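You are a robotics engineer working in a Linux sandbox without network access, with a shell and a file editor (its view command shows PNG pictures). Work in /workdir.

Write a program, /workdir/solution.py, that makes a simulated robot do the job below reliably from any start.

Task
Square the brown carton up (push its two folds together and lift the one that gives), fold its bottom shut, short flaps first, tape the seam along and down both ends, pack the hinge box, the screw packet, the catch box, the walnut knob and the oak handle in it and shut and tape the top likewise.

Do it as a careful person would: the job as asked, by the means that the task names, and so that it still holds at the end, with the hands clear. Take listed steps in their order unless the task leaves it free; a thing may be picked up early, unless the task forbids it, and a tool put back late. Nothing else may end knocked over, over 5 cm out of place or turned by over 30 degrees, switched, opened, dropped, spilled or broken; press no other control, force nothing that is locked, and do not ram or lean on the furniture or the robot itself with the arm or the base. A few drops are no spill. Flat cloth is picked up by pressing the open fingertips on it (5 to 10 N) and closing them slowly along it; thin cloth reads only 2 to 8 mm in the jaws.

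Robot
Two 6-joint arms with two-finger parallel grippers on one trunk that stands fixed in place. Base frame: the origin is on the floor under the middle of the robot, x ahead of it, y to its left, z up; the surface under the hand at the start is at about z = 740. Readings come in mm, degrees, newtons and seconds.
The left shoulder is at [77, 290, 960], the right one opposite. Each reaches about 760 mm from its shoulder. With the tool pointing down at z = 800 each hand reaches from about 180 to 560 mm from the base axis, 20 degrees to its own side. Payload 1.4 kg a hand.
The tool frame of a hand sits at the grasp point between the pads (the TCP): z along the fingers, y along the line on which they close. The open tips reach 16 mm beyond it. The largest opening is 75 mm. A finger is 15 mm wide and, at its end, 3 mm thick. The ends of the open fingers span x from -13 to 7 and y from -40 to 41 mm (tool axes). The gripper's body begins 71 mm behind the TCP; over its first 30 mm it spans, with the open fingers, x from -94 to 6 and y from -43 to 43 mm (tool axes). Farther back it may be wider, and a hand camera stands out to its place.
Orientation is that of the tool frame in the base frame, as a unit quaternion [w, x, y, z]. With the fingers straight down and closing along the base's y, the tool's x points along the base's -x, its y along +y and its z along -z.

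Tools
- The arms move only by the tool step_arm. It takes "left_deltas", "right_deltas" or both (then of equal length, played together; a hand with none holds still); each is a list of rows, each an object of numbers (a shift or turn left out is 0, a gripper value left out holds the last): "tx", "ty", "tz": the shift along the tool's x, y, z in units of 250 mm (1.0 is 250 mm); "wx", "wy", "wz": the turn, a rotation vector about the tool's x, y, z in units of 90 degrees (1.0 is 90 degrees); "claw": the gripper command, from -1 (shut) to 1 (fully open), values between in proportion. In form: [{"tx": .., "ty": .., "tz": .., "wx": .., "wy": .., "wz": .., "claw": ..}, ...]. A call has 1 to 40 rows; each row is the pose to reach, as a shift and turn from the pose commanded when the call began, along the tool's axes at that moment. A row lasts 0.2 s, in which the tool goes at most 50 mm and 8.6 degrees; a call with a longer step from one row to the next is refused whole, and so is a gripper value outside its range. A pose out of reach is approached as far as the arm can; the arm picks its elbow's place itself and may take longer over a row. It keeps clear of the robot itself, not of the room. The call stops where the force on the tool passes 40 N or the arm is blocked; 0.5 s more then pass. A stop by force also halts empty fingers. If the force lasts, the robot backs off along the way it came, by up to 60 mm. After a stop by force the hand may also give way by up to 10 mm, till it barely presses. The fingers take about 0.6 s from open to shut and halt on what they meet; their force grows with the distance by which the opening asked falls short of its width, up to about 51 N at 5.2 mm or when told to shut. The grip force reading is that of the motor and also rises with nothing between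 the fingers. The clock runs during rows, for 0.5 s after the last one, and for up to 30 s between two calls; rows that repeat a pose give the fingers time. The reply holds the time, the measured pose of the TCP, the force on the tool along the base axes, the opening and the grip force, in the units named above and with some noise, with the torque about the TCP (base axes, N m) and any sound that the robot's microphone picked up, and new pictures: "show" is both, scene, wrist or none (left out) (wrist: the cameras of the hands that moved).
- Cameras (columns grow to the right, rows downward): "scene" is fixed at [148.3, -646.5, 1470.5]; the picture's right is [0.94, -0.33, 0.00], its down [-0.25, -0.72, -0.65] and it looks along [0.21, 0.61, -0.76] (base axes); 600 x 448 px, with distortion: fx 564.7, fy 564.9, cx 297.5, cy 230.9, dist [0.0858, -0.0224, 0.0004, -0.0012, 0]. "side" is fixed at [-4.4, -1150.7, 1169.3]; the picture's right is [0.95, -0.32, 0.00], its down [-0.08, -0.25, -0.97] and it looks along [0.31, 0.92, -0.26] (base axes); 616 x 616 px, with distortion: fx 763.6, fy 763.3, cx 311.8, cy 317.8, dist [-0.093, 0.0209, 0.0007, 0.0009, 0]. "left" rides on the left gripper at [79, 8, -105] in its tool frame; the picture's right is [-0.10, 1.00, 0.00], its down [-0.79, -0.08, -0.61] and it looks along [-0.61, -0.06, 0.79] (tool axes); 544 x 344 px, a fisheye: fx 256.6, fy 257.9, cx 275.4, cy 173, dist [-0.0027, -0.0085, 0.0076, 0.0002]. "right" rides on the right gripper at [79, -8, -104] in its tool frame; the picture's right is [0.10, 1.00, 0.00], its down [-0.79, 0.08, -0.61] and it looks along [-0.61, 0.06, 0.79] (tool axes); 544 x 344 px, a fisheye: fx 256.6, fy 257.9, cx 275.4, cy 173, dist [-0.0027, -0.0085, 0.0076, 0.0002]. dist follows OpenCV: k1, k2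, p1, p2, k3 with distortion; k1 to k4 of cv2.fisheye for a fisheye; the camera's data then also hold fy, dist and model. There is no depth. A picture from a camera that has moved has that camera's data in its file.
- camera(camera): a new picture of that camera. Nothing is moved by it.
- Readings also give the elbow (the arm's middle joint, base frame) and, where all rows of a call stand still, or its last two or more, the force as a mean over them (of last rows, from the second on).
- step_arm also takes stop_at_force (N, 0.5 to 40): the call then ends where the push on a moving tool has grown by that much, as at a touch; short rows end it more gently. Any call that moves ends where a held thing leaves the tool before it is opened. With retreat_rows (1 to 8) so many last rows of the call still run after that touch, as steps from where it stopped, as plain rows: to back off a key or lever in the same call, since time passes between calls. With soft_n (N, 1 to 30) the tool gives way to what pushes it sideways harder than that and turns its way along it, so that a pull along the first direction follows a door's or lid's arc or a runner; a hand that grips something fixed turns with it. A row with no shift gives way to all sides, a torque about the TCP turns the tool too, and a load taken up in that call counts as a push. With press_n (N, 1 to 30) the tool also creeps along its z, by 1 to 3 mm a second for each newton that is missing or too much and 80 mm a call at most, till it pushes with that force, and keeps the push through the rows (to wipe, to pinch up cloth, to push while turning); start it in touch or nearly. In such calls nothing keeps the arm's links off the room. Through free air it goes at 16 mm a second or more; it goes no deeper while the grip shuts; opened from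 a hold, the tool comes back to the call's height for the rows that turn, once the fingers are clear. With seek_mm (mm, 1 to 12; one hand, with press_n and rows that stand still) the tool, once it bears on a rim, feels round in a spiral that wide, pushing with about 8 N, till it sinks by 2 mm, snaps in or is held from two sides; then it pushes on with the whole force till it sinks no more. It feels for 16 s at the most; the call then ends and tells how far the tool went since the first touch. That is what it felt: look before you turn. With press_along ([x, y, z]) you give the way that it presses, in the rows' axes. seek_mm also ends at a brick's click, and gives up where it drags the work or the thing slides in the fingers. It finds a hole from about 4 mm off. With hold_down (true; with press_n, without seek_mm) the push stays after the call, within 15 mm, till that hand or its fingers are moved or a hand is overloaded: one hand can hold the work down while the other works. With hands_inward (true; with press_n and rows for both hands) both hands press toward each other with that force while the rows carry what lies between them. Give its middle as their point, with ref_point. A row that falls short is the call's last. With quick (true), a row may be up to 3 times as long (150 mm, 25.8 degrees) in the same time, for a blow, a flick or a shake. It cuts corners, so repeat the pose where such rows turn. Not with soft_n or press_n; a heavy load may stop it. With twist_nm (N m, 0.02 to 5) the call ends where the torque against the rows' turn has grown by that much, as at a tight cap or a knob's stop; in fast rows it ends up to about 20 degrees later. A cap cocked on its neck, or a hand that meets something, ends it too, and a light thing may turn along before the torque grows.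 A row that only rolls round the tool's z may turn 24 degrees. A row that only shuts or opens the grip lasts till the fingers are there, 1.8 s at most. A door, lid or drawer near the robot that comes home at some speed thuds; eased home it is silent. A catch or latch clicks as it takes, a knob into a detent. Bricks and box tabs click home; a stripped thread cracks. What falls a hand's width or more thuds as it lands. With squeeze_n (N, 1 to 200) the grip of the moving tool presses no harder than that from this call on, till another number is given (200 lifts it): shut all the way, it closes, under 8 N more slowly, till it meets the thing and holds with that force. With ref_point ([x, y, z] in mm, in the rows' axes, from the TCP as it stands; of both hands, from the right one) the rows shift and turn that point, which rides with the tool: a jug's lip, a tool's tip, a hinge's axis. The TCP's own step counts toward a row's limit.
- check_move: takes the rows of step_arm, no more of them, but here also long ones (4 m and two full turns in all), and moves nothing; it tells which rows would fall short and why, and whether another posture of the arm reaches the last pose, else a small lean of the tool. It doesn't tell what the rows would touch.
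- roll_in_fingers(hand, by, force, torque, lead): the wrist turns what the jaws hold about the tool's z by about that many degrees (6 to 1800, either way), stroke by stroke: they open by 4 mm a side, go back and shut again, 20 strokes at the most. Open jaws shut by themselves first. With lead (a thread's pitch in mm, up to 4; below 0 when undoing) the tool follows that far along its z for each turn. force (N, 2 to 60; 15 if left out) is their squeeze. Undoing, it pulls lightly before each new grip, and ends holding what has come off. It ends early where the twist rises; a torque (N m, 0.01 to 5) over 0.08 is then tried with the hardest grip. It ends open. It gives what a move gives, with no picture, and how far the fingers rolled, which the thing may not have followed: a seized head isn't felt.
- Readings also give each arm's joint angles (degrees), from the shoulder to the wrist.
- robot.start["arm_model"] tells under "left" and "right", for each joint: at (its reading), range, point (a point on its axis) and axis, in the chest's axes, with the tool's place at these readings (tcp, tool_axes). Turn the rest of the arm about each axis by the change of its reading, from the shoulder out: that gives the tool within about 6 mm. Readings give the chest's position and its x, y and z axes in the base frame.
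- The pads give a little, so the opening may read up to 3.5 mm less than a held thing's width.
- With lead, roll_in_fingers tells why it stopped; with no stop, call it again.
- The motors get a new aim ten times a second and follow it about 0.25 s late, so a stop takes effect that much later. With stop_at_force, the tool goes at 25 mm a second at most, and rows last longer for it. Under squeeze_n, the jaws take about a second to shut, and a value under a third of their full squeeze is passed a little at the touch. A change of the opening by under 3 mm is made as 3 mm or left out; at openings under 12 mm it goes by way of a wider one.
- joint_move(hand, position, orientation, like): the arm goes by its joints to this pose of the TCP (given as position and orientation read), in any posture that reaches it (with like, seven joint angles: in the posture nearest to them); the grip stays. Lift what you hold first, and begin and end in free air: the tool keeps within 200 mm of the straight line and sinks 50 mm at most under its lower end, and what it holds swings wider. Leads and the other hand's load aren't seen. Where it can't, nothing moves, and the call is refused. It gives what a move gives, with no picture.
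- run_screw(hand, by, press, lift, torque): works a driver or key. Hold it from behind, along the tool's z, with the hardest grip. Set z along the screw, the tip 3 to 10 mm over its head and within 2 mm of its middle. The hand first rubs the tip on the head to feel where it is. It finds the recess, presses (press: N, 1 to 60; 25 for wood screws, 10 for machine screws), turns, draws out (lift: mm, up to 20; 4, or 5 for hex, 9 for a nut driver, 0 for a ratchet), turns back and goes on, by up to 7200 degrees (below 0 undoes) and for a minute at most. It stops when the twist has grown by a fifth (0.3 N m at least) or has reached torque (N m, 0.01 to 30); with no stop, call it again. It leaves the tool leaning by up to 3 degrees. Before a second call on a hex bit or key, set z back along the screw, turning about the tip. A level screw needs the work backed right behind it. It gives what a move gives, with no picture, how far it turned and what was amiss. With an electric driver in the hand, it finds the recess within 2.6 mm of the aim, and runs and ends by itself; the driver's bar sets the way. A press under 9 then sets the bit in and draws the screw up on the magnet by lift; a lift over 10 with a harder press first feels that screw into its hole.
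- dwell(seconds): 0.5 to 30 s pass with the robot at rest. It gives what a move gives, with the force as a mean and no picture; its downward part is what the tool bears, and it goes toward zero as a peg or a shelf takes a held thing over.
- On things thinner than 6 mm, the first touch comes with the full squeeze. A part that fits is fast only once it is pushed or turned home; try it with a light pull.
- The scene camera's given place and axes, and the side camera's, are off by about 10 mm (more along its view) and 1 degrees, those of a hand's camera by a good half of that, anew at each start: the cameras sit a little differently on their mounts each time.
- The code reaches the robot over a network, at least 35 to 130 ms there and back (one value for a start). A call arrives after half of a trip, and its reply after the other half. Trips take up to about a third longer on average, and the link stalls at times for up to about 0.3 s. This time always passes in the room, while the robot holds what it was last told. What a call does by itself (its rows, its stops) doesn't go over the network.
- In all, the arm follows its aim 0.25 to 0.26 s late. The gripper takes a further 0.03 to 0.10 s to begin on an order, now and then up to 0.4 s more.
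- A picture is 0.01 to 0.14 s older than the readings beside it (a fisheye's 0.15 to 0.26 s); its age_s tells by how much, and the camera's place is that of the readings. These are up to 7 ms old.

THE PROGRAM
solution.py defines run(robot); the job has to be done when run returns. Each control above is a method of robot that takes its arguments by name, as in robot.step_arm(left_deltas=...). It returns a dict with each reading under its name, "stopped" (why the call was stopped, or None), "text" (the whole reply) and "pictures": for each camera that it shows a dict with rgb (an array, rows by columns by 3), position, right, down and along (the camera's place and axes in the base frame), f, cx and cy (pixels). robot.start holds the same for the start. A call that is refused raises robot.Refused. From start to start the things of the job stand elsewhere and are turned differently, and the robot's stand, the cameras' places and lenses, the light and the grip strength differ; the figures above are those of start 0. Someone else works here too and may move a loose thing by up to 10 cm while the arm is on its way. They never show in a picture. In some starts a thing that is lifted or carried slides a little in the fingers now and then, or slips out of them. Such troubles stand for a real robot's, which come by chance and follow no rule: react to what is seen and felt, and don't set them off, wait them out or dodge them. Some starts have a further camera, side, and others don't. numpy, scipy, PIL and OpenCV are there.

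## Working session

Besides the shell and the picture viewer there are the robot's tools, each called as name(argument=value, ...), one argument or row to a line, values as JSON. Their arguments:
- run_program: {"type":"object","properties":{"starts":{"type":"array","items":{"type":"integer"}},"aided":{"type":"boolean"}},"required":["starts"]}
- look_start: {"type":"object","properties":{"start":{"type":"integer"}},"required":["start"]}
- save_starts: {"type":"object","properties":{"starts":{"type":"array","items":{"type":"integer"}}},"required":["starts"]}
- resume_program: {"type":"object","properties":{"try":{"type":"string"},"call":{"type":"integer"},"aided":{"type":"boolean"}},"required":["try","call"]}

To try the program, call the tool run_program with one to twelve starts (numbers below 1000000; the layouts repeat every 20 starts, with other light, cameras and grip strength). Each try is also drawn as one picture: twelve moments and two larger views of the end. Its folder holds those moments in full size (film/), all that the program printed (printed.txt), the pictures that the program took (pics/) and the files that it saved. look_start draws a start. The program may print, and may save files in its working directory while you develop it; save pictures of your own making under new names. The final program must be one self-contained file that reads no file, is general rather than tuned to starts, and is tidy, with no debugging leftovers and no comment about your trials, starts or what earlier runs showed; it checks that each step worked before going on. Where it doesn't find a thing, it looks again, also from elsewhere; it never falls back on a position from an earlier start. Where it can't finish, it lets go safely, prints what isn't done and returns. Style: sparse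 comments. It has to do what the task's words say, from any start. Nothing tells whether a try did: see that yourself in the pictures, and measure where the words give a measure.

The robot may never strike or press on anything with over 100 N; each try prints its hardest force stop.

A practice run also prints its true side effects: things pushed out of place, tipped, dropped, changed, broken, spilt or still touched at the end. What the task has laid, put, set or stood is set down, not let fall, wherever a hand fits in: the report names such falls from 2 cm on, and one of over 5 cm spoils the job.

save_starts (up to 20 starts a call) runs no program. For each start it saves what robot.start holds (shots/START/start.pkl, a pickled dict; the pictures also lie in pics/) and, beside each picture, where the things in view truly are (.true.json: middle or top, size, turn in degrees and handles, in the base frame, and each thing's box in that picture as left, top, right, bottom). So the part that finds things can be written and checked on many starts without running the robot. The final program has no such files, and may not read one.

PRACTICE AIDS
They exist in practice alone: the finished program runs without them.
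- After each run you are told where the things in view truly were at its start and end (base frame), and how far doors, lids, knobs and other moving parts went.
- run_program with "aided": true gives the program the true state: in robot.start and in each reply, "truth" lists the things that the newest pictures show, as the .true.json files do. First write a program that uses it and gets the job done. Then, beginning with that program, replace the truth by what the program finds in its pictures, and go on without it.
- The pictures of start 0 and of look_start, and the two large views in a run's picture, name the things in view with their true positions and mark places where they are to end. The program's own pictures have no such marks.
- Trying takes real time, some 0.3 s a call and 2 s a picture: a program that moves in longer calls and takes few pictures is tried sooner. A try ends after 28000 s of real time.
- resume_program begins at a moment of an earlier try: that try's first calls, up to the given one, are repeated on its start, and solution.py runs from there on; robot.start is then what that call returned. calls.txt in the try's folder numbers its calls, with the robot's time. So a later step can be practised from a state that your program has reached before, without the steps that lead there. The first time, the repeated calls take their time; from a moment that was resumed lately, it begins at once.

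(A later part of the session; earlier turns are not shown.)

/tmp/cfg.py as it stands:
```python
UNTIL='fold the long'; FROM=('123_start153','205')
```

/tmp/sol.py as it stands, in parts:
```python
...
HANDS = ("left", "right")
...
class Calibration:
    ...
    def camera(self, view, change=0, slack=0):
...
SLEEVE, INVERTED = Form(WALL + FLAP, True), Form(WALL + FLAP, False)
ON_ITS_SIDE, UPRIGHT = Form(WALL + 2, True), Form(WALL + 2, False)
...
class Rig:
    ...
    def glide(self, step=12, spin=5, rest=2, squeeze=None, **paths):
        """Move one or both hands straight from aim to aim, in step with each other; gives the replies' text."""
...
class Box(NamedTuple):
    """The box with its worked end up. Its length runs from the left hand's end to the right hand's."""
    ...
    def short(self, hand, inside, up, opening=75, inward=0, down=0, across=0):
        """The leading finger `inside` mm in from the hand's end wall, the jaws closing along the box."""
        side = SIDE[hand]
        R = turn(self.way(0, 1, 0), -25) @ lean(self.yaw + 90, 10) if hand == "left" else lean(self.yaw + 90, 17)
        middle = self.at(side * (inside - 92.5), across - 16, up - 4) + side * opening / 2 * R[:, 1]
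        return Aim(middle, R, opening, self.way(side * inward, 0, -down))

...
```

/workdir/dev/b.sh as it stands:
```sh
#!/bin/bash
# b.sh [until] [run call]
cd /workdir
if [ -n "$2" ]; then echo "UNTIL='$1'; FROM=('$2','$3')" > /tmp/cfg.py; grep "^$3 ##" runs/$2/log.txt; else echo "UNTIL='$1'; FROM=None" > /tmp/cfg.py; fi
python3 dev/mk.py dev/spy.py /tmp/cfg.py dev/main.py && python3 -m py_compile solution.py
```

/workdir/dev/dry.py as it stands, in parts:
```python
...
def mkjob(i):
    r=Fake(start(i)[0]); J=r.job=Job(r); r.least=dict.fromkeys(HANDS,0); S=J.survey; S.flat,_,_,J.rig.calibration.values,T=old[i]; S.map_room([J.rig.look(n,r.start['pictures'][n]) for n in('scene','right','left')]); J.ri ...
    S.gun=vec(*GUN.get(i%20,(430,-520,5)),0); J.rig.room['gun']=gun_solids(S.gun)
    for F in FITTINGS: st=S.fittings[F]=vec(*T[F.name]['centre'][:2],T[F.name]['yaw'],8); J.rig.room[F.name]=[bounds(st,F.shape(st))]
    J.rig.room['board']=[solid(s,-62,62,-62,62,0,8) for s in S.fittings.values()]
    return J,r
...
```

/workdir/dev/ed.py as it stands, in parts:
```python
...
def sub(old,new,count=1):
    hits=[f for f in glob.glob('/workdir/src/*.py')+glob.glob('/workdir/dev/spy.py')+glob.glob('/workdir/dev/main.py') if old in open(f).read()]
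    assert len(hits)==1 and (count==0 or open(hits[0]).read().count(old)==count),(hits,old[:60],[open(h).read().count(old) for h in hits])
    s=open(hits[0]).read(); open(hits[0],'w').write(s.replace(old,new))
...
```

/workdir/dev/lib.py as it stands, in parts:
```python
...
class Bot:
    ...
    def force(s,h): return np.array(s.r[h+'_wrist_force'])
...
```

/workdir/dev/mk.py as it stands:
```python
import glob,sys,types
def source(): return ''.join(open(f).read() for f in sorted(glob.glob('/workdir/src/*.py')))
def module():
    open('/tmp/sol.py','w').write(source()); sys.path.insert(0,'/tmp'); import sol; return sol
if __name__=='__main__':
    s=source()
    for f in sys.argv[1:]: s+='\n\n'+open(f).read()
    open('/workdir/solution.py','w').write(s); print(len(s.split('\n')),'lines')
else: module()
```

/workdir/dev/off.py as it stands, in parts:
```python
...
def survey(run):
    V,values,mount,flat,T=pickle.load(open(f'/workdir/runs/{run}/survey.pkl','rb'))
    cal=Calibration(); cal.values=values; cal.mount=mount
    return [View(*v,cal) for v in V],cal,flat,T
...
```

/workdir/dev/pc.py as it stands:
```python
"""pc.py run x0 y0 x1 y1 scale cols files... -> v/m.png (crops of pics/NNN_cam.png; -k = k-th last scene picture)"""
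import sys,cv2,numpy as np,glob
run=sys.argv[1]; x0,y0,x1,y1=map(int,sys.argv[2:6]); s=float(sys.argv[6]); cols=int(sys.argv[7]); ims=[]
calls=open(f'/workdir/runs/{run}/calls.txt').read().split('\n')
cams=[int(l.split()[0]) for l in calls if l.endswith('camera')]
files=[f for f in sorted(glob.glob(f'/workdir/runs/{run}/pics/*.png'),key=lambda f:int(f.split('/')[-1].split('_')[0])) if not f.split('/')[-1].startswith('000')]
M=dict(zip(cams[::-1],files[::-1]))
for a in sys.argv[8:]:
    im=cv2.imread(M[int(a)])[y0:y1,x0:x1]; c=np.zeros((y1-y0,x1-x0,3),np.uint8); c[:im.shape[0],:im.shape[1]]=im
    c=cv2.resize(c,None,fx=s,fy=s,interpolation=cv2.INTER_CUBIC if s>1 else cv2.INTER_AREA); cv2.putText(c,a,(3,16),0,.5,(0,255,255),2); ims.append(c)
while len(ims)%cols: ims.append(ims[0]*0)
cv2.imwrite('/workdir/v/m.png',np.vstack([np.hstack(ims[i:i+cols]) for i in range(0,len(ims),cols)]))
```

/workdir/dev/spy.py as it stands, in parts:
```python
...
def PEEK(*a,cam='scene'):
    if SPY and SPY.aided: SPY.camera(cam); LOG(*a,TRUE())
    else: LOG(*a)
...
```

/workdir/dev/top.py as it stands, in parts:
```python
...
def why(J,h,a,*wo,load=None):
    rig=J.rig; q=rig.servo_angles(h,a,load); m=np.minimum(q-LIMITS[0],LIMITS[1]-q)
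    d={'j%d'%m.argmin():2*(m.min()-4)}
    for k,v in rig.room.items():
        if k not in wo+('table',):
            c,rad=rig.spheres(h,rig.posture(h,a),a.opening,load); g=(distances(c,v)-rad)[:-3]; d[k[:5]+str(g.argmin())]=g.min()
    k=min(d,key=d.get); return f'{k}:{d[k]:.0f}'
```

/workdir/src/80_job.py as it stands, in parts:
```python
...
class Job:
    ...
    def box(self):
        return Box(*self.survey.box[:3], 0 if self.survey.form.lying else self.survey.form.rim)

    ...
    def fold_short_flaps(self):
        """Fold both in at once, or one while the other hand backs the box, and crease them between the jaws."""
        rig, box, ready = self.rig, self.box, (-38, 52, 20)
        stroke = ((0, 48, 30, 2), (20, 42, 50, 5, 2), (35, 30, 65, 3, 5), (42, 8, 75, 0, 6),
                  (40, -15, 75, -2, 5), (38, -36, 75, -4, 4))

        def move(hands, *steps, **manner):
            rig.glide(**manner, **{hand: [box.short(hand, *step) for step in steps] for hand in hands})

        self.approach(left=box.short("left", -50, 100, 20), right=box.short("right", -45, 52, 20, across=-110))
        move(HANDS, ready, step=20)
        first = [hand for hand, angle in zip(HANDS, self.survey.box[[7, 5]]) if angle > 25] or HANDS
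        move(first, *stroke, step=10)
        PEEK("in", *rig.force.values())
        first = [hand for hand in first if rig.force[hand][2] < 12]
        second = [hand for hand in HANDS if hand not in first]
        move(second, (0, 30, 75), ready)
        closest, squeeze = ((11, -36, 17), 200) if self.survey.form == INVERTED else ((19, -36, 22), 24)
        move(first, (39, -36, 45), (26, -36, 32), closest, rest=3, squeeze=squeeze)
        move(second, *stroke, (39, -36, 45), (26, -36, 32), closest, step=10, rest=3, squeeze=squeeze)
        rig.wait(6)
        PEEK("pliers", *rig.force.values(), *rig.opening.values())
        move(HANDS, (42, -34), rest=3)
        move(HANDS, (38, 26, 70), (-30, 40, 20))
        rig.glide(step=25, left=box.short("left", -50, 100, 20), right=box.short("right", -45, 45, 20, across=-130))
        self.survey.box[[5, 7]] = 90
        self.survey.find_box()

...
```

```bash
cd /workdir && grep -n "" runs/123_start153/log.txt | cut -c1-200 | grep -v "room to\|workplace\|still there" | awk -F: '$1>=30 && $1<=62' | cut -d: -f2-; echo; for r in runs/1{17,23}_*/; do echo $r $(grep -B3 -A6 "## fold the short" $r/log.txt | grep " box \| in \[" | sed 's/^[0-9]* //' | awk '{gsub(/[\[\]]/," "); if($1=="box") printf("(%d,%d,%d|%d,%d) ",$2,$3,$4,$7,$9); else printf("F%d/%d ",$4,$7)}'); done | cut -c1-230
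```

```text
71 failed [[-2.3, 2.8, -0.3], [-0.01, -0.01, -0.04], [0.7, -0.2, -0.8], [-0.02, -0.08, -0.05]]
71 ## find the carton again 258
73 identify  
79 flat [ 473.5 -204.1 -105.5] 0.99 
79 ## square the carton 275
84 flat [ 473.5 -204.1 -105.5] 0.98 
84 flat goal [ 440. -150. -104.] 13.63
84 stances {'left': (22, 20, -85), 'right': (22, 20, 0)} 22
94 slid [ 0.8 -1.8 -1.2] [ 3.6 -3.1  1.5] [ 2.3 -3.2  2.6] [ 0.9 -1.7  4.3]
100 flat [ 442.8 -154.1 -103.6] 1.00 
110 floor -3.06 3.16 [-3.   3.3  5.3] [-1.   0.7  4.6] 0.00 0.00
112 push 4.50 [321.    1.   11.3] 5.39 [ 1.  11.1  6.4] [ -1.  -11.2   0. ]
113 push 18 [319.5  -0.2  11.3] [ 7.9 16.8  7.8] [ -5.  -17.   -0.1]
114 push 25 [317.6  -3.5  12.3] [ 5.3 25.6  7.8] [ -5.6 -25.2   1.2]
115 push 30 [316.2  -1.8  20.1] [11.5 28.8 11.5] [ -6.  -29.9   1.7]
116 thirty 7.71 [300.9  -0.5  70.8] [ 4.7 11.3  4.9] [ -1.6 -10.5   3. ]
117   > stopped in row 11 (right hand): the force on the tool passed its limit at 40 N (the readings are from after the stop); the commanded pose is now the measured one
119 cradle [-1.4 -1.   4.3]
122 over [-2.1 -3.5 12. ]
130 box [ 454.5 -132.  -104.2    1.4   -8.7   -1.    -3.9   -6.6] 0.77  
130 ## turn the bottom up 495
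130 pinch (55, 35, -20) 36.53
137 pinched 7.10 [-0.5  1.5  3.7]
138 in line 2.70 [-0.1  0.1 -1.3]
139 hang 2.70 [ 1.  -0.9  0.4]
140 down 2.70 [-2.6  1.   0.7]
147 box [ 378.1 -126.2  -44.3   -5.4   -4.1   -5.2   -8.     1.1] 0.90  

runs/117_start140/ (401,-161,-46|0,0) F0/2 (403,-165,-46|90,90) (407,-125,-48|0,0) F3/3 (406,-124,-48|90,90)
runs/117_start141/ (374,-128,-45|0,0) F3/3 (388,-144,-43|90,90) (403,-109,-44|0,-3) F2/3 (403,-108,-43|90,90)
runs/117_start142/ (365,-164,-48|-1,0) F3/2 (366,-163,-47|90,90) (384,-125,-48|0,0) F2/2 (384,-124,-49|90,90)
runs/117_start143/ (397,-123,-47|0,0) F2/2 (395,-123,-45|90,90) (432,-107,-46|1,0) (435,-137,-46|0,1) (435,-136,-46|0,2)
runs/117_start144/ (377,-128,-45|0,1) F1/3 (377,-125,-43|90,90) (387,-133,-48|0,-1) F2/1 (387,-131,-48|90,90)
runs/117_start146/ (384,-144,-44|0,2) F2/3 (384,-142,-42|90,90) (406,-89,-44|-1,-3) F2/3 (407,-86,-44|90,90)
runs/117_start148/ (399,-145,-47|0,0) F2/2 (399,-144,-44|90,90) (408,-107,-44|0,0) F1/2 (411,-105,-44|90,90)
runs/117_start149/ (385,-122,-45|-2,0) F2/2 (386,-126,-42|90,90) (384,-111,-47|0,-1) F1/2
runs/117_start155/ (380,-107,-45|0,0) F3/2 (379,-104,-44|90,90) (381,-110,-44|-2,0) F2/2 (381,-106,-44|90,90)
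runs/117_start159/ (370,-132,-45|0,0) F1/3 (369,-131,-42|90,90) (385,-127,-43|0,1) F2/3 (386,-127,-42|90,90)
runs/123_start153/ (378,-126,-44|-5,1) F24/3 (341,-270,-30|46,90) (395,-124,-42|90,0) F1/2 (417,-272,-50|90,1) (393,-129,-42|90,1) F0/2 (420,-271,-54|90,2) (393,-124,-41|90,0) F0/1 (433,-236,-44|90,0) (395,-121,-41|90,0) F0/1 (427
runs/123_start154/ (379,-124,-46|-5,0) F2/2 (380,-127,-44|90,90) (386,-107,-43|0,0) F2/1 (387,-106,-44|90,90)
runs/123_start156/ (384,-142,-43|-1,2) F2/2 (380,-140,-42|90,90) (403,-89,-44|0,2) F2/1 (403,-87,-43|90,90)
runs/123_start157/ (404,-141,-46|0,0) F2/2 (403,-142,-44|90,90) (426,-105,-43|0,-1) F2/2
runs/123_start158/ (376,-126,-46|-1,1) F2/1 (390,-142,-46|90,90) (409,-89,-44|-1,0) F2/2 (410,-89,-43|90,90)
runs/123_start163/ (399,-122,-46|-4,0) F2/1 (397,-122,-45|90,90) (423,-109,-45|0,0) F2/2 (424,-109,-45|90,90)
runs/123_start164/ (380,-130,-46|-2,0) F2/2 (392,-141,-43|90,90) (400,-114,-43|1,0) F1/2 (401,-114,-42|90,90)
runs/123_start167/ (376,-124,-45|0,1) F1/3 (374,-125,-43|90,90) (385,-128,-48|0,0) F1/1 (385,-128,-49|90,90)
runs/123_start168/ (397,-144,-47|0,1) F1/3 (397,-143,-44|90,90) (402,-91,-43|-1,1) F1/2
runs/123_start169/ (375,-127,-45|-5,0) F2/2 (373,-126,-45|90,90) (381,-110,-44|0,-1) F2/2 (381,-107,-45|90,90)
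```

```bash
cd /workdir && cat dev/spy.py dev/main.py | cut -c1-220; cat dev/ed.py
```

```text
import pickle,time,os,traceback,sys
np.set_printoptions(precision=1,suppress=True,linewidth=220)
SPY=None
def LOG(*a):
    s=' '.join(f'{x:.2f}' if isinstance(x,(float,np.floating)) else str(x) for x in a)
    if SPY: open('log.txt','a').write(f'{SPY.n} {s}\n')
    else: print(s)
def TRUE():
    if not SPY or not SPY.T: return ''
    s=SPY; c=s.T.get('brown carton',{})
    o=f"| C{c.get('centre')} y{c.get('yaw')} t{c.get('tilt')}{'' if 'brown carton' in s.fresh else '?'} ".replace('.0','')
    for k,t in sorted(s.T.items(),key=lambda kv:kv[0].split()[::-1]):
        if 'now' in t and 'back wall' not in k: o+=''.join(w[0] for w in k.split())[:2]+f"{t['now']:.0f}{'' if k in s.fresh else '?'} "
    return o
def PEEK(*a,cam='scene'):
    if SPY and SPY.aided: SPY.camera(cam); LOG(*a,TRUE())
    else: LOG(*a)
class Spy:
    def __init__(s,robot):
        s.r=robot; s.wrench=None; s.n=0; s.T={}; s.fresh=set(); s.Refused=robot.Refused; s.start=robot.start; s.aided='truth' in robot.start; s.see(robot.start)
    def see(s,r):
        if r.get('truth') and r.get('pictures'):
            s.fresh={t['name'].replace('brown carton ','') for t in r['truth']}
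            for t in r['truth']: s.T[t['name'].replace('brown carton ','')]=t
    def call(s,k,**kw):
        r=getattr(s.r,k)(**kw); s.n+=1; s.see(r)
        if k!='camera':
            s.wrench=[r.get(h+q) for h in HANDS for q in ('_wrist_force','_moment')]
            e=[l for l in r['text'].split('\n') if not l.startswith(('stops so far','clock','left_','right_','chest','left joints allow','right joints allow'))]
            if e: LOG('  >',' ; '.join(e)[:400])
        return r
    def camera(s,camera): return s.call('camera',camera=camera)
    def __getattr__(s,k): return lambda **kw: s.call(k,**kw)
def spy(robot):
    global SPY
    SPY=Spy(robot); os.makedirs('views',exist_ok=True); look=Rig.look
    def look2(rig,name,lens=None):
        v=look(rig,name,lens); v.n=SPY.n
        L={k:x for k,x in v.lens.items() if k!='rgb'}; L['jpg']=cv2.imencode('.jpg',v.lens['rgb'],[1,97,cv2.IMWRITE_JPEG_SAMPLING_FACTOR,cv2.IMWRITE_JPEG_SAMPLING_FACTOR_444])[1]
        pickle.dump((name,L,dict(rig.joints),dict(rig.opening),rig.calibration.values,rig.calibration.mount,SPY.T,SPY.fresh),open(f'views/{SPY.n:03d}_{name}.pkl','wb'))
        return v
    Rig.look=look2
    return SPY
def TAPE(job,label):
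    r=job.rig; R=r.where('right').axes@WORK_GRIP.axes.T
    PEEK(label,job.box.local(r.where("left").point),r.force["left"],job.roller(),r.force["right"]@turn(Z,job.box.yaw),round(np.degrees(np.arcsin(-R[2,0]))))
def ITEMS(job):
    if SPY and SPY.T: LOG('items',*[f"{f.name[:4]}{job.box.local(vec(*t['centre'])).round()+(0,0,93)} t{t['tilt']:.0f}" for f in FITTINGS if (t:=SPY.T.get(f.name)) and f.name not in [g.name for g in job.unpacked]])
def WHERE(name):
    t=SPY.T.get(name) if SPY else None
    return f"| {t['centre']} {t['yaw']} t{t.get('tilt')}{'' if name in SPY.fresh else '?'}".replace('.0','') if t else ''
def BOX():
    K=('brown carton','back wall','left wall','right wall')
    if not SPY or any(k not in SPY.T for k in K): return ''
    P=[vec(*SPY.T[k]['centre']) for k in K]; F=[k in SPY.fresh for k in K]
    c=(P[2]+P[3])/2 if F[2] and F[3] else (P[0]+P[1])/2
    return f"| {c[:2]} {azimuth(P[3]-P[2]):.1f}{'' if all(F) else ''.join('01'[f] for f in F)}"
import io
class PK(pickle.Pickler):
    def persistent_id(s,o):
        if o is SPY: return 'SPY'
        if isinstance(o,type) and globals().get(o.__name__) is o and o.__module__==Aim.__module__: return o.__name__
class UP(pickle.Unpickler):
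    def persistent_load(s,k): return OldGrip if k=='GunGrip' else globals()[k]
class OldGrip(tuple):
    def __new__(c,*a): return GunGrip(*a[:2])
def MARK(job,label):
    os.makedirs('state',exist_ok=True); PK(open(f'state/{SPY.n}.pkl','wb')).dump((job,SPY.n,SPY.T)); LOG('##',label,round(time.time()-T0))
    if UNTIL and UNTIL in label: raise StopIteration
def FAIL(name,e):
    print('FAILED',SPY.n,name,str(e)[:60]); LOG('FAILED',name,e,[(f.name,f.lineno) for f in traceback.extract_tb(e.__traceback__)][1:]); PEEK('failed',SPY.wrench)
def RESTORE(run,label):
    job,SPY.n,SPY.T=UP(open(f'/workdir/runs/{run}/state/{label}.pkl','rb')).load()
    if len(job.survey.gun)==3:
        job.survey.gun=np.r_[job.survey.gun,0]
        if job.gun_home is not None: job.gun_home=np.r_[job.gun_home,0]
    job.wariness=0; S=job.survey
    if len(job.rig.room.get('wall',[0,0]))==1: job.rig.room['wall'].append(solid([*S.placard[:2], S.wall[2]], -900, 900, 200, 600, 0, 900))
    job.rig.room['body']=Rig(SPY).room['body']
    K=lambda f: FITTINGS[3]._replace(tipped=f.tipped) if f.cue=='walnut' else [g for g in FITTINGS if g.name==f.name][0]._replace(size=f.size)
    job.unpacked=[K(f) for f in job.unpacked]; S.fittings={K(f):s for f,s in S.fittings.items()}
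    return job
T0=time.time()
def run(robot):
    r=spy(robot); job=RESTORE(*FROM) if FROM else Job(r)
    try: job.work(); PEEK('## done')
    except StopIteration: pass
    except Exception as e: FAIL('END',e)
import glob
def sub(old,new,count=1):
    hits=[f for f in glob.glob('/workdir/src/*.py')+glob.glob('/workdir/dev/spy.py')+glob.glob('/workdir/dev/main.py') if old in open(f).read()]
    assert len(hits)==1 and (count==0 or open(hits[0]).read().count(old)==count),(hits,old[:60],[open(h).read().count(old) for h in hits])
    s=open(hits[0]).read(); open(hits[0],'w').write(s.replace(old,new))
def method(name,new,file=None):
    """replace a def (method or function) by name"""
    import re
    hits=[]
    for f in glob.glob('/workdir/src/'+(file or '')+'*.py'):
        s=open(f).read()
        for m in re.finditer(r'^( *)def '+name+r'\(',s,re.M): hits.append((f,s,m))
    assert len(hits)==1,(name,[h[0] for h in hits])
    f,s,m=hits[0]; lines=s[m.start():].split('\n'); n=len(m.group(1)); k=1
    while k<len(lines) and (not lines[k].strip() or len(lines[k])-len(lines[k].lstrip())>n): k+=1
    while not lines[k-1].strip(): k-=1
    new=new.strip('\n')
    rest='\n'.join(lines[k:])
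    open(f,'w').write(s[:m.start()]+(new+'\n'+rest if new else rest.lstrip('\n')))
```

```bash
cd /workdir && cp -r src dev/src_124 && cat > /tmp/e.py <<'E'
from ed import *
sub("        move(first, *stroke, step=10)\n","        for s_ in stroke:\n            move(first, s_, step=10)\n            PEEK('st', s_, *rig.force.values(), *rig.opening.values()); rig.robot.camera(camera='left'); rig.robot.camera(camera='scene')\n        raise StopIteration\n")
E
dev/py /tmp/e.py; grep -n "self.robot\b" src/50_rig.py | head -3; dev/b.sh "fold the long" 123_start153 147; cp dev/src_124/80_job.py src/
```

```text
42:        self.robot = robot
65:        lens = lens or self.robot.camera(camera=name)["pictures"][name]
69:        self.read(self.robot.dwell(seconds=seconds))
147 ## fold the short bottom flaps 589
2376 lines
```

resume_program(
  try="123_start153",
  call=147,
  aided=true,
)

```text
start 153: the program ran to its end; ended at 363 s after 32 calls; force stops 0; side effects: fit carton left bottom is still touched; fit carton right bottom is still touched; picture: runs/125_start153/film.png
truly, at the start (base frame, mm): hinge box middle [659.0, 245.0, 761.0], turned 10.0 degrees; brown carton inside top [436.0, -192.0, 808.0], turned -105.0 degrees; screw packet middle [689.0, 156.0, 763.0], turned 21.0 degrees; catch box middle [590.0, 130.0, 759.0], turned 14.0 degrees; walnut knob middle [553.0, 217.0, 765.0], turned -74.0 degrees; oak handle middle [484.0, 148.0, 760.0], turned -68.0 degrees; brown carton front bottom flap middle [398.0, -182.0, 742.0], turned to 0.0 degrees (shut 90.0, open 0.0); brown carton left bottom flap middle [410.0, -154.0, 748.0], turned to 0.0 degrees (shut 90.0, open 0.0); brown carton back bottom flap middle [365.0,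 -307.0, 750.0], turned to 0.0 degrees (shut 90.0, open 0.0); brown carton left wall middle [485.0, -174.0, 748.0], turned to 2.0 degrees (shut 90.0, open 0.0); brown carton back wall middle [443.0, -329.0, 750.0], turned to 178.0 degrees (shut 90.0, open 0.0); brown carton right bottom flap middle [361.0, -338.0, 744.0], turned to -0.0 degrees (shut 90.0, open 0.0); brown carton right wall middle [435.0, -358.0, 744.0], turned to 2.0 degrees (shut 90.0, open 0.0); brown carton left top flap middle [560.0, -194.0, 748.0], turned to 0.0 degrees (shut 90.0, open 0.0); brown carton front top flap middle [556.0, -224.0, 742.0], turned to 0.0 degrees (shut 90.0, open 0.0); brown carton back top flap middle [522.0, -350.0, 750.0], turned to 0.0 degrees (shut 90.0, open 0.0)
truly, at the end (base frame, mm): brown carton middle [328.0, -166.0, 854.0], turned -44.0 degrees; hinge box middle [659.0, 245.0, 761.0], turned 10.0 degrees; screw packet middle [689.0, 156.0, 763.0], turned 21.0 degrees; catch box middle [590.0, 130.0, 759.0], turned 14.0 degrees; walnut knob middle [553.0, 217.0, 765.0], turned -74.0 degrees; oak handle middle [484.0, 148.0, 760.0], turned -68.0 degrees; brown carton left wall middle [307.0, -53.0, 854.0], turned to 87.0 degrees (shut 90.0, open 0.0); brown carton right wall middle [446.0, -188.0, 854.0], turned to 87.0 degrees (shut 90.0, open 0.0); brown carton right bottom flap middle [434.0, -174.0, 870.0], turned to 147.0 degrees (shut 90.0, open 0.0); brown carton left bottom flap middle [319.0, -66.0, 870.0], turned to 148.1 degrees (shut 90.0, open 0.0); brown carton left top flap middle [308.0, -53.0, 777.0], turned to 1.3 degrees (shut 90.0, open 0.0); brown carton right top flap middle [446.0, -188.0, 777.0], turned to -0.0 degrees (shut 90.0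, open 0.0); brown carton front bottom flap middle [328.0, -166.0, 935.0], turned to 0.2 degrees (shut 90.0, open 0.0); brown carton back wall middle [426.0, -75.0, 854.0], turned to 93.0 degrees (shut 90.0, open 0.0); brown carton front top flap middle [328.0, -166.0, 773.0], turned to 0.3 degrees (shut 90.0, open 0.0); brown carton back bottom flap middle [428.0, -72.0, 935.0], turned to -5.5 degrees (shut 90.0, open 0.0)
truly, parts that move: brown carton front bottom flap turns from 90 (shut) to 0 (open) degrees: 0 at the start, 0 to 0.6 on the way, 0.2 at the end; brown carton left bottom flap turns from 90 (shut) to 0 (open) degrees: 0 at the start, 0 to 148.1 on the way, 148.1 at the end; brown carton back bottom flap turns from 90 (shut) to 0 (open) degrees: 0 at the start, -5.5 to 0 on the way, -5.5 at the end; brown carton left wall turns from 90 (shut) to 0 (open) degrees: 2 at the start, 2 to 87 on the way, 87 at the end; brown carton back wall turns from 90 (shut) to 0 (open) degrees: 178 at the start, 93 to 178 on the way, 93 at the end; brown carton right bottom flap turns from 90 (shut) to 0 (open) degrees: -0 at the start, -0 to 147 on the way, 147 at the end; brown carton right wall turns from 90 (shut) to 0 (open) degrees: 2 at the start, 2 to 87 on the way, 87 at the end; brown carton left top flap turns from 90 (shut) to 0 (open) degrees: 0 at the start, 0 to 1.3 on the way, 1.3 at the end
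```

```bash
cd /workdir && cut -c1-250 runs/125_start153/log.txt; python3 dev/pc.py 125_start153 60 40 400 300 1.3 3 159 163 167 171 175 179
```

```text
147 room to work 15.06
147 ## fold the short bottom flaps 0
154 still there 0.77 0.76
157 st (0, 48, 30, 2) [-1.9  2.5  3.3] [ 1.7 -2.9  0.5] 29.90 29.60 | C[333, -171, 854] y-44 t90 bb-6 fb1 lb13 rb10 lt1 rt-0 lw86 rw86 
161 st (20, 42, 50, 5, 2) [-2.5  4.1  0.5] [ 2.  -3.   0.9] 49.50 49.10 | C[332, -169, 854] y-44 t90 bb-6 fb1 lb38 rb34 lt1 rt-0 lw86 rw86 
165 st (35, 30, 65, 3, 5) [-1.9  1.5  2.8] [ 3.6 -1.3  4. ] 64.40 64.90 | C[329, -167, 854] y-44 t90 bb-6 fb0 lb59 rb58 ft1 lt1 rt-0 lw87 rw87 
169 st (42, 8, 75, 0, 6) [ 0.8 -0.6  4.1] [-3.2  1.4  1.8] 74.60 75.00 | C[328, -166, 854] y-44 t90 bb-6 fb0 lb84 rb88 ft1 lt1 rt-0 lw87 rw87 
173 st (40, -15, 75, -2, 5) [ 0.6 -2.   1.9] [-1.2  3.8  3.1] 74.80 75.00 | C[328, -166, 854] y-44 t90 bb-6 fb0 lb115 rb116 ft1 lt1 rt-0 lw87 rw87 
177 st (38, -36, 75, -4, 4) [-0.1 -0.3  2.4] [-0.8  1.4  2.8] 74.60 75.00 | C[328, -166, 854] y-44 t90 bb-6 fb0 lb148 rb147 ft0 lt1 rt-0 lw87 rw87 
```

View /workdir/v/m.png

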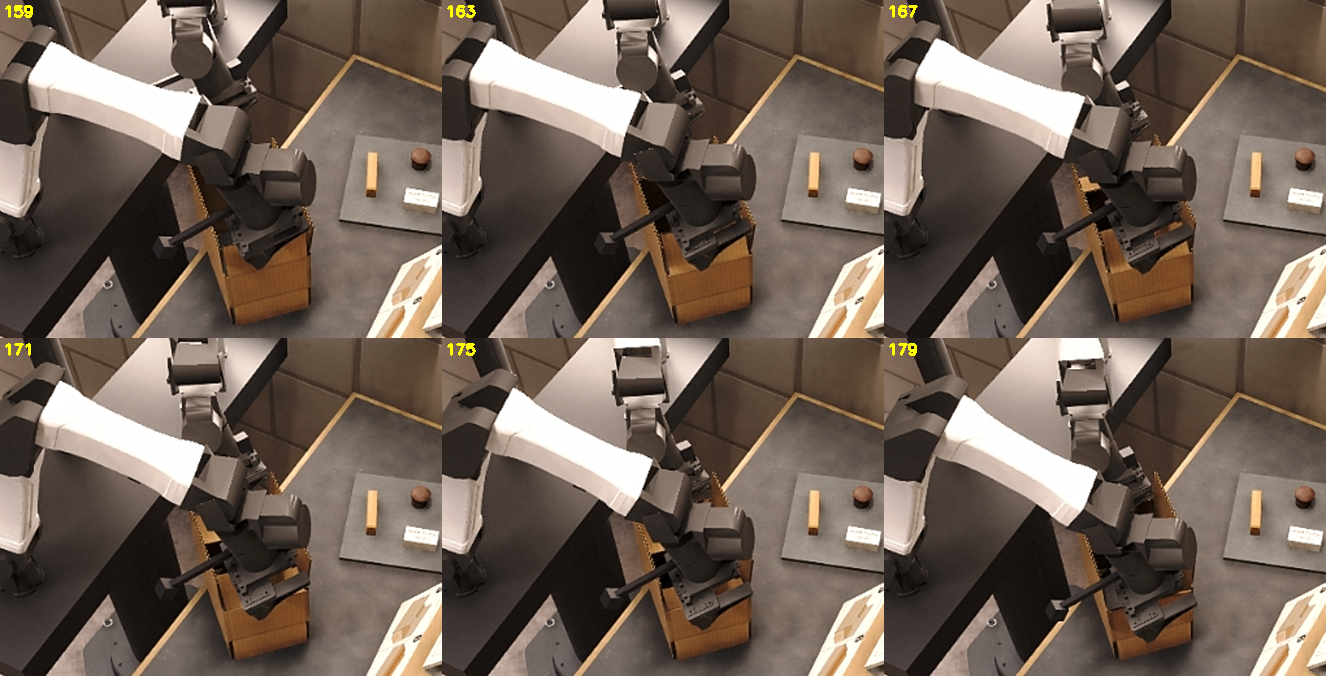

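```bash
cd /workdir && cat dev/top.py | cut -c1-200; sed -n 100,190p src/50_rig.py; sed -n 280,295p src/80_job.py
```

```text
from dry import *
def P(p): return np.int32(np.stack([(500-np.asarray(p)[...,1])*.6,(900-np.asarray(p)[...,0])*.6],-1))
def top(J,i=None):
    im=np.full((780,900,3),60,np.uint8)
    if i is not None:
        acc=[]
        for j in (i,i+20):
            s=start(j)[0]
            for c in ('scene','right','left'):
                if c not in s['pictures']: continue
                v=mkview(c,s['pictures'][c],s,Calibration())
                g=np.stack(np.meshgrid(900-np.arange(780)/.6,500-np.arange(900)/.6,[740.],indexing='ij'),-1)[:,:,0]
                px=project(v.lens,v.pose,g); o=sample(v.lens['rgb'][...,::-1].copy(),px).astype(float); m=sample(np.float32(v.clear),px)
                o[m<.5]=np.nan; acc.append(o)
        import warnings; warnings.simplefilter('ignore')
        im=np.uint8(np.nan_to_num(np.nanmedian(acc,0),nan=30))
    for x in range(-400,901,100): cv2.line(im,tuple(P([x,500]).tolist()),tuple(P([x,-1000]).tolist()),(90,90,90)); cv2.putText(im,str(x),tuple(P([x,495]).tolist()),0,.4,(255,255,255))
    for y in range(-1000,501,100): cv2.line(im,tuple(P([900,y]).tolist()),tuple(P([-400,y]).tolist()),(90,90,90)); cv2.putText(im,str(y),tuple(P([880,y]).tolist()),0,.4,(255,255,255))
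    g=np.stack(np.meshgrid(900-np.arange(0,780,2)/.6,500-np.arange(0,900,2)/.6,[745.],indexing='ij'),-1)[:,:,0]
    for k,v in J.rig.room.items():
        if k=='table': continue
        m=np.uint8(distances(g.reshape(-1,3),v).reshape(g.shape[:2])<1)
        cv2.drawContours(im,[c*2 for c in cv2.findContours(m,cv2.RETR_LIST,cv2.CHAIN_APPROX_SIMPLE)[0]],-1,(0,255,0))
    return im
def poly(im,faces,col=(0,255,255)):
    for f in faces: cv2.polylines(im,[P(f)],True,col)
if __name__=='__main__':
    i=int(sys.argv[1]); J,r=mkjob(i); im=top(J,i); cv2.imwrite('/workdir/v/m.png',im); S=J.survey; print(S.flat,S.placard,S.wall,S.gun)
def why(J,h,a,*wo,load=None):
    rig=J.rig; q=rig.servo_angles(h,a,load); m=np.minimum(q-LIMITS[0],LIMITS[1]-q)
    d={'j%d'%m.argmin():2*(m.min()-4)}
    for k,v in rig.room.items():
        if k not in wo+('table',):
            c,rad=rig.spheres(h,rig.posture(h,a),a.opening,load); g=(distances(c,v)-rad)[:-3]; d[k[:5]+str(g.argmin())]=g.min()
    k=min(d,key=d.get); return f'{k}:{d[k]:.0f}'
    def glide(self, step=12, spin=5, rest=2, squeeze=None, **paths):
        """Move one or both hands straight from aim to aim, in step with each other; gives the replies' text."""
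        paths = {hand: [path] if isinstance(path, Aim) else path for hand, path in paths.items()}
        tracks = {hand: [] for hand in paths}
        now = {hand: self.last[hand] or self.where(hand) for hand in paths}
        for leg in zip(*paths.values()):
            rows = 1
            for hand, aim in zip(paths, leg):
                (p0, R0), (p1, R1) = (tracks[hand] or [self.command[hand]])[-1][:2], self.order(hand, aim)
                rows = max(rows, int(np.ceil(max(norm(p1 - p0) / step, norm(turn_between(R0, R1)) / spin))))
            for hand, aim in zip(paths, leg):
                old = now[hand]
                start, swing = old.tcp + old.axes @ aim.at, turn_between(old.axes, aim.axes)
                for t in np.arange(1, rows + 1) / rows:
                    between = aim._replace(point=start + t * (aim.point - start), axes=turn_by(t * swing) @ old.axes,
                                           push=old.push + t * (aim.push - old.push))
                    tracks[hand].append((*self.order(hand, between), aim.opening))
                now[hand] = aim
        self.last.update(dict.fromkeys(paths))
        text = self.play({hand: track + track[-1:] * rest for hand, track in tracks.items()}, squeeze)
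        self.last.update(now)
        return text

    def play(self, tracks, squeeze=None):
        """Run rows of poses and openings. A stop for a thing that left the fingers counts only if the load is gone."""
        text = ""
        while any(tracks.values()):
            tracks = self.bridged(tracks)
            heard, stop = self.send({hand: track[:40] for hand, track in tracks.items()}, squeeze)
            text, done = text + heard, 40
            if stop:
                if "left the tool" not in stop:
                    raise Failed(f"a move ended early: {stop}")
                self.send({hand: [(*self.pose[hand], self.asked[hand])] * 5 for hand in tracks if self.load[hand]})
                done = int(re.search(r"\d+", stop + " 40").group())
            tracks = {hand: track[done:] or track[-1:] * bool(stop) for hand, track in tracks.items()}
        return text

    def bridged(self, tracks):
        """The tracks, led into by short steps from the poses last commanded."""
        gaps = {hand: (track[0][0] - self.command[hand][0], turn_between(self.command[hand][1], track[0][1]))
                for hand, track in tracks.items()}
        count = 1 + int(max(max(norm(shift) / 44, norm(swing) / 8) for shift, swing in gaps.values()))
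        return {hand: [(self.command[hand][0] + t * shift, turn_by(t * swing) @ self.command[hand][1], tracks[hand][0][2])
                       for t in np.arange(1, count) / count] + tracks[hand] for hand, (shift, swing) in gaps.items()}

    def send(self, tracks, squeeze=None):
        if not tracks:
            return "", None
        arguments = {"squeeze_n": squeeze} if squeeze else {}
        for hand, track in tracks.items():
            p0, R0 = self.command[hand]
            rows = [np.r_[R0.T @ (p - p0) / 250, R0.T @ turn_between(R0, R) / 90, np.clip(width / 37.5 - 1, -1, 1)]
                    for p, R, width in track]
            arguments[hand + "_deltas"] = [dict(zip("tx ty tz wx wy wz claw".split(), row.tolist())) for row in rows]
        try:
            reply = self.robot.step_arm(**arguments)
        except self.robot.Refused as refusal:
            raise Failed(f"a move was refused: {refusal}") from None
        self.read(reply)
        stop = reply["stopped"] or ("out of reach" if "short by" in reply["text"] else None)
        for hand, track in tracks.items():
            *self.command[hand], self.asked[hand] = track[-1]
        for hand in HANDS if reply["stopped"] else tracks if stop else ():
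            self.command[hand], self.last[hand] = self.pose[hand], None
            self.adrift.add(hand)
        for hand, load in self.load.items():
            if load and self.opening[hand] < 0.4 * load.width:
                self.load[hand] = None
                raise Slipped(f"what the {hand} hand held slipped out")
        return reply["text"], stop

    def grip(self, hand, opening, squeeze=None):
        self.glide(rest=4, squeeze=squeeze, **{hand: (self.last[hand] or self.where(hand))._replace(opening=opening)})
        return self.opening[hand]

    def release(self, hand, opening):
        self.load[hand] = None
        self.grip(hand, opening)

    def settle(self, force=3, **aims):
        """Lower the hands till they bear on something; gives the aims at those heights."""
        for _ in range(8):
            self.glide(step=5, **{hand: aim._replace(push=-force * Z) for hand, aim in aims.items()})
            drops = {hand: aim.point[2] - self.where(hand, aim.at).point[2] for hand, aim in aims.items()}
            aims = {hand: aim.moved(-drops[hand] * Z) for hand, aim in aims.items()}
            if max(drops.values()) < 1:
                return aims
        raise Failed("no surface was felt")

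    def spheres(self, hand, q, opening, load=None):
    def back_off(self):
        """Draw both hands back and up, or else away from the robot and from each other."""
        rig = self.rig
        for hand in HANDS:
            here, other = rig.where(hand), rig.other_arm(hand)
            back = -here.axes[:, 2]
            shifts = 40 * back + 45 * Z, 70 * back, 50 * Z, 25 * back, vec(40, 0, 40), vec(0, 40 * SIDE[hand], 40), 0 * Z

            def spare(shift):
                return min(rig.ease(hand, here.moved(share * shift), rig.room["body"], rig.load[hand], other)
                           for share in (0.5, 1))

            rig.glide(**{hand: [here, here.moved(self.choose(shifts, spare, 0)[0])]})

    # ------------------------------------------------------------ standing the box up and turning it over
```

```bash
cd /workdir && cat > /tmp/t.py <<'E'
from top import *
J,r=mkjob(13)
for b in (Box(378,-126,-44,162),Box(400,-160,-46,162),Box(365,-164,-48,162),Box(405,-100,-44,UPRIGHT.rim)):
    for h in HANDS:
        print(b[:4],h,[why(J,h,b.short(h,*s),'carton') for s in ((38,60),(38,76),(0,76,20),(-38,76,20),(-38,52,20))])
E
dev/py /tmp/t.py 2>&1 | tail -8
```

```text
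(378, -126, -44, 162) left ['j5:21', 'j5:21', 'j5:20', 'j5:17', 'j5:17']
(378, -126, -44, 162) right ['j3:42', 'j3:34', 'j3:33', 'j3:26', 'j3:38']
(400, -160, -46, 162) left ['j5:27', 'j5:27', 'j5:26', 'j5:24', 'j5:24']
(400, -160, -46, 162) right ['j3:38', 'j3:31', 'j3:29', 'j3:21', 'j3:33']
(365, -164, -48, 162) left ['j5:23', 'j5:23', 'j5:23', 'j5:20', 'j5:20']
(365, -164, -48, 162) right ['j3:45', 'j3:37', 'j3:36', 'j3:31', 'j3:42']
(405, -100, -44, 99) left ['j5:32', 'j5:32', 'j5:32', 'j5:30', 'j5:30']
(405, -100, -44, 99) right ['j3:64', 'j3:57', 'j3:56', 'j3:49', 'j3:59']
```

```bash
cd /workdir && cat > /tmp/e.py <<'E'
from ed import *
sub("""        first = [hand for hand in first if rig.force[hand][2] < 12]
        second = [hand for hand in HANDS if hand not in first]
        move(second, (0, 30, 75), ready)
        closest, squeeze = ((11, -36, 17), 200) if self.survey.form == INVERTED else ((19, -36, 22), 24)
        move(first, (39, -36, 45), (26, -36, 32), closest, rest=3, squeeze=squeeze)
        move(second, *stroke, (39, -36, 45), (26, -36, 32), closest, step=10, rest=3, squeeze=squeeze)
""","""        astride = [hand for hand in first if rig.force[hand][2] > 12]
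        move(astride, (38, 78), (-38, 78, 20))
        first = [hand for hand in first if hand not in astride]
        closest, squeeze = ((11, -36, 17), 200) if self.survey.form == INVERTED else ((19, -36, 22), 24)
        crease = (39, -36, 45), (26, -36, 32), closest
        move(first, *crease, rest=3, squeeze=squeeze)
        move([hand for hand in HANDS if hand not in first], ready, *stroke, *crease, step=10, rest=3, squeeze=squeeze)
""")
E
dev/py /tmp/e.py; dev/b.sh "fold the long" 123_start153 147
```

```text
147 ## fold the short bottom flaps 589
2374 lines
```

resume_program(
  try="123_start153",
  call=147,
)

```text
start 153: the program ran to its end; ended at 378 s after 19 calls; force stops 0; side effects: none; picture: runs/126_start153/film.png
truly, at the start (base frame, mm): hinge box middle [659.0, 245.0, 761.0], turned 10.0 degrees; brown carton inside top [436.0, -192.0, 808.0], turned -105.0 degrees; screw packet middle [689.0, 156.0, 763.0], turned 21.0 degrees; catch box middle [590.0, 130.0, 759.0], turned 14.0 degrees; walnut knob middle [553.0, 217.0, 765.0], turned -74.0 degrees; oak handle middle [484.0, 148.0, 760.0], turned -68.0 degrees; brown carton front bottom flap middle [398.0, -182.0, 742.0], turned to 0.0 degrees (shut 90.0, open 0.0); brown carton left bottom flap middle [410.0, -154.0, 748.0], turned to 0.0 degrees (shut 90.0, open 0.0); brown carton back bottom flap middle [365.0, -307.0, 750.0], turned to 0.0 degrees (shut 90.0, open 0.0); brown carton left wall middle [485.0, -174.0, 748.0], turned to 2.0 degrees (shut 90.0, open 0.0); brown carton back wall middle [443.0, -329.0, 750.0], turned to 178.0 degrees (shut 90.0, open 0.0); brown carton right bottom flap middle [361.0, -338.0, 744.0], turned to -0.0 degrees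 (shut 90.0, open 0.0); brown carton right wall middle [435.0, -358.0, 744.0], turned to 2.0 degrees (shut 90.0, open 0.0); brown carton left top flap middle [560.0, -194.0, 748.0], turned to 0.0 degrees (shut 90.0, open 0.0); brown carton front top flap middle [556.0, -224.0, 742.0], turned to 0.0 degrees (shut 90.0, open 0.0); brown carton back top flap middle [522.0, -350.0, 750.0], turned to 0.0 degrees (shut 90.0, open 0.0)
truly, at the end (base frame, mm): brown carton middle [337.0, -173.0, 854.0], turned -42.0 degrees; hinge box middle [659.0, 245.0, 761.0], turned 10.0 degrees; brown carton inside top [381.0, -123.0, 896.0], turned -42.0 degrees; screw packet middle [689.0, 156.0, 763.0], turned 21.0 degrees; catch box middle [590.0, 130.0, 759.0], turned 14.0 degrees; walnut knob middle [553.0, 217.0, 765.0], turned -74.0 degrees; oak handle middle [484.0, 148.0, 760.0], turned -68.0 degrees; brown carton front bottom flap middle [337.0, -173.0, 935.0], turned to -0.2 degrees (shut 90.0, open 0.0); brown carton back bottom flap middle [428.0, -72.0, 935.0], turned to -5.6 degrees (shut 90.0, open 0.0); brown carton right bottom flap middle [430.0, -166.0, 892.0], turned to 100.5 degrees (shut 90.0, open 0.0); brown carton left bottom flap middle [333.0, -81.0, 893.0], turned to 99.3 degrees (shut 90.0, open 0.0); brown carton right wall middle [454.0, -188.0, 854.0], turned to 89.5 degrees (shut 90.0, open 0.0); brown carton left wall middle [309.0, -59.0, 854.0], turned to 89.5 degrees (shut 90.0, open 0.0); brown carton back wall middle [426.0, -74.0, 854.0], turned to 90.5 degrees (shut 90.0, open 0.0); brown carton front top flap middle [337.0, -173.0, 773.0], turned to 0.8 degrees (shut 90.0, open 0.0); brown carton right top flap middle [454.0, -188.0,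 777.0], turned to 0.0 degrees (shut 90.0, open 0.0)
truly, parts that move: brown carton front bottom flap turns from 90 (shut) to 0 (open) degrees: 0 at the start, -0.2 to 0.6 on the way, -0.2 at the end; brown carton left bottom flap turns from 90 (shut) to 0 (open) degrees: 0 at the start, 0 to 165.8 on the way, 99.3 at the end; brown carton back bottom flap turns from 90 (shut) to 0 (open) degrees: 0 at the start, -5.6 to 0 on the way, -5.6 at the end; brown carton left wall turns from 90 (shut) to 0 (open) degrees: 2 at the start, 2 to 90.3 on the way, 89.5 at the end; brown carton back wall turns from 90 (shut) to 0 (open) degrees: 178 at the start, 89.7 to 178 on the way, 90.5 at the end; brown carton right bottom flap turns from 90 (shut) to 0 (open) degrees: -0 at the start, -0 to 167.6 on the way, 100.5 at the end; brown carton right wall turns from 90 (shut) to 0 (open) degrees: 2 at the start, 2 to 90.3 on the way, 89.5 at the end; brown carton left top flap turns from 90 (shut) to 0 (open) degrees: 0 at the start, 0 to 1.3 on the way, 1.2 at the end
```

```bash
cd /workdir && cut -c1-200 runs/126_start153/log.txt
```

```text
147 room to work 15.06
147 ## fold the short bottom flaps 0
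154 still there 0.76 0.73
156 in [ 0.1 -1.3  2.4] [-2.4  0.1  3.5]
158 pliers [ 2.7 -1.9 -2.6] [-0.6  1.   2.1] 18.00 16.80
166 box [ 378.5 -125.3  -41.5    0.5    0.9   90.    -8.9   90. ] 0.85  
166 room to work 6.33
166 ## fold the long bottom flaps 85
```

```bash
cd /workdir && cp src/80_job.py /tmp/80_keep.py && cat > /tmp/e.py <<'E'
from ed import *
sub("        move(first, *stroke, step=10)\n","        move(['left'], (-38,80,20),(20,80,75),(20,50,75))\n        rig.glide(step=10,left=[box.short('left',max(s[0],20),s[1],75) for s in stroke],right=[box.short('right',*s) for s in stroke])\n")
E
dev/py /tmp/e.py; dev/b.sh "fold the long" 123_start153 147; cp /tmp/80_keep.py src/80_job.py
```

```text
147 ## fold the short bottom flaps 589
2375 lines
```

resume_program(
  try="123_start153",
  call=147,
)

```text
start 153: the program ran to its end; ended at 984 s after 273 calls; force stops 7, the hardest at 52 N; side effects: none; picture: runs/127_start153/film.png
truly, at the start (base frame, mm): hinge box middle [659.0, 245.0, 761.0], turned 10.0 degrees; brown carton inside top [436.0, -192.0, 808.0], turned -105.0 degrees; screw packet middle [689.0, 156.0, 763.0], turned 21.0 degrees; catch box middle [590.0, 130.0, 759.0], turned 14.0 degrees; walnut knob middle [553.0, 217.0, 765.0], turned -74.0 degrees; oak handle middle [484.0, 148.0, 760.0], turned -68.0 degrees; brown carton front bottom flap middle [398.0, -182.0, 742.0], turned to 0.0 degrees (shut 90.0, open 0.0); brown carton left bottom flap middle [410.0, -154.0, 748.0], turned to 0.0 degrees (shut 90.0, open 0.0); brown carton back bottom flap middle [365.0, -307.0, 750.0], turned to 0.0 degrees (shut 90.0, open 0.0); brown carton left wall middle [485.0, -174.0, 748.0], turned to 2.0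 degrees (shut 90.0, open 0.0); brown carton back wall middle [443.0, -329.0, 750.0], turned to 178.0 degrees (shut 90.0, open 0.0); brown carton right bottom flap middle [361.0, -338.0, 744.0], turned to -0.0 degrees (shut 90.0, open 0.0); brown carton right wall middle [435.0, -358.0, 744.0], turned to 2.0 degrees (shut 90.0, open 0.0); brown carton left top flap middle [560.0, -194.0, 748.0], turned to 0.0 degrees (shut 90.0, open 0.0); brown carton front top flap middle [556.0, -224.0, 742.0], turned to 0.0 degrees (shut 90.0, open 0.0); brown carton back top flap middle [522.0, -350.0, 750.0], turned to 0.0 degrees (shut 90.0, open 0.0)
truly, at the end (base frame, mm): brown carton middle [338.0, -163.0, 854.0], turned -42.0 degrees; hinge box middle [659.0, 245.0, 761.0], turned 10.0 degrees; brown carton inside top [383.0, -114.0, 896.0], turned -42.0 degrees; screw packet middle [689.0, 156.0, 763.0], turned 21.0 degrees; catch box middle [590.0, 130.0, 759.0], turned 14.0 degrees; walnut knob middle [553.0, 217.0, 765.0], turned -74.0 degrees; oak handle middle [484.0, 148.0, 760.0], turned -68.0 degrees; brown carton left bottom flap middle [317.0, -54.0, 931.0], turned to 1.1 degrees (shut 90.0, open 0.0); brown carton front bottom flap middle [338.0, -163.0, 935.0], turned to -0.2 degrees (shut 90.0, open 0.0); brown carton back bottom flap middle [440.0, -72.0, 935.0], turned to -5.8 degrees (shut 90.0, open 0.0); brown carton left wall middle [316.0, -53.0, 854.0], turned to 83.6 degrees (shut 90.0, open 0.0); brown carton right bottom flap middle [457.0, -182.0, 931.0], turned to 5.1 degrees (shut 90.0, open 0.0); brown carton back wall middle [438.0, -74.0, 854.0], turned to 96.4 degrees (shut 90.0, open 0.0); brown carton right wall middle [459.0, -184.0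, 854.0], turned to 83.6 degrees (shut 90.0, open 0.0); brown carton front top flap middle [338.0, -163.0, 773.0], turned to 1.1 degrees (shut 90.0, open 0.0); brown carton left top flap middle [317.0, -54.0, 777.0], turned to 1.2 degrees (shut 90.0, open 0.0)
truly, parts that move: brown carton front bottom flap turns from 90 (shut) to 0 (open) degrees: 0 at the start, -0.6 to 0.6 on the way, -0.2 at the end; brown carton left bottom flap turns from 90 (shut) to 0 (open) degrees: 0 at the start, 0 to 1.2 on the way, 1.1 at the end; brown carton back bottom flap turns from 90 (shut) to 0 (open) degrees: 0 at the start, -5.8 to 0 on the way, -5.8 at the end; brown carton left wall turns from 90 (shut) to 0 (open) degrees: 2 at the start, 2 to 86 on the way, 83.6 at the end; brown carton back wall turns from 90 (shut) to 0 (open) degrees: 178 at the start, 94 to 178 on the way, 96.4 at the end; brown carton right bottom flap turns from 90 (shut) to 0 (open) degrees: -0 at the start, -0 to 9.1 on the way, 5.1 at the end; brown carton right wall turns from 90 (shut) to 0 (open) degrees: 2 at the start, 2 to 86 on the way, 83.6 at the end; brown carton left top flap turns from 90 (shut) to 0 (open) degrees: 0 at the start, 0 to 1.3 on the way, 1.2 at the end
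FAILED 157 fold the short bottom flaps a move ended early: stopped in row 14 (left hand): the force
FAILED 196 fold the short bottom flaps a move ended early: stopped in row 14 (left hand): the force
FAILED 235 fold the short bottom flaps a move ended early: stopped in row 14 (left hand): the force
FAILED 274 fold the short bottom flaps a move ended early: stopped in row 14 (left hand): the force
FAILED 313 fold the short bottom flaps a move ended early: stopped in row 14 (left hand): the force
FAILED 352 fold the short bottom flaps a move ended early: stopped in row 14 (left hand): the force
FAILED 391 fold the short bottom flaps a move ended early: stopped in row 14 (left hand): the force
FAILED 420 END could not fold the short bottom flaps
```

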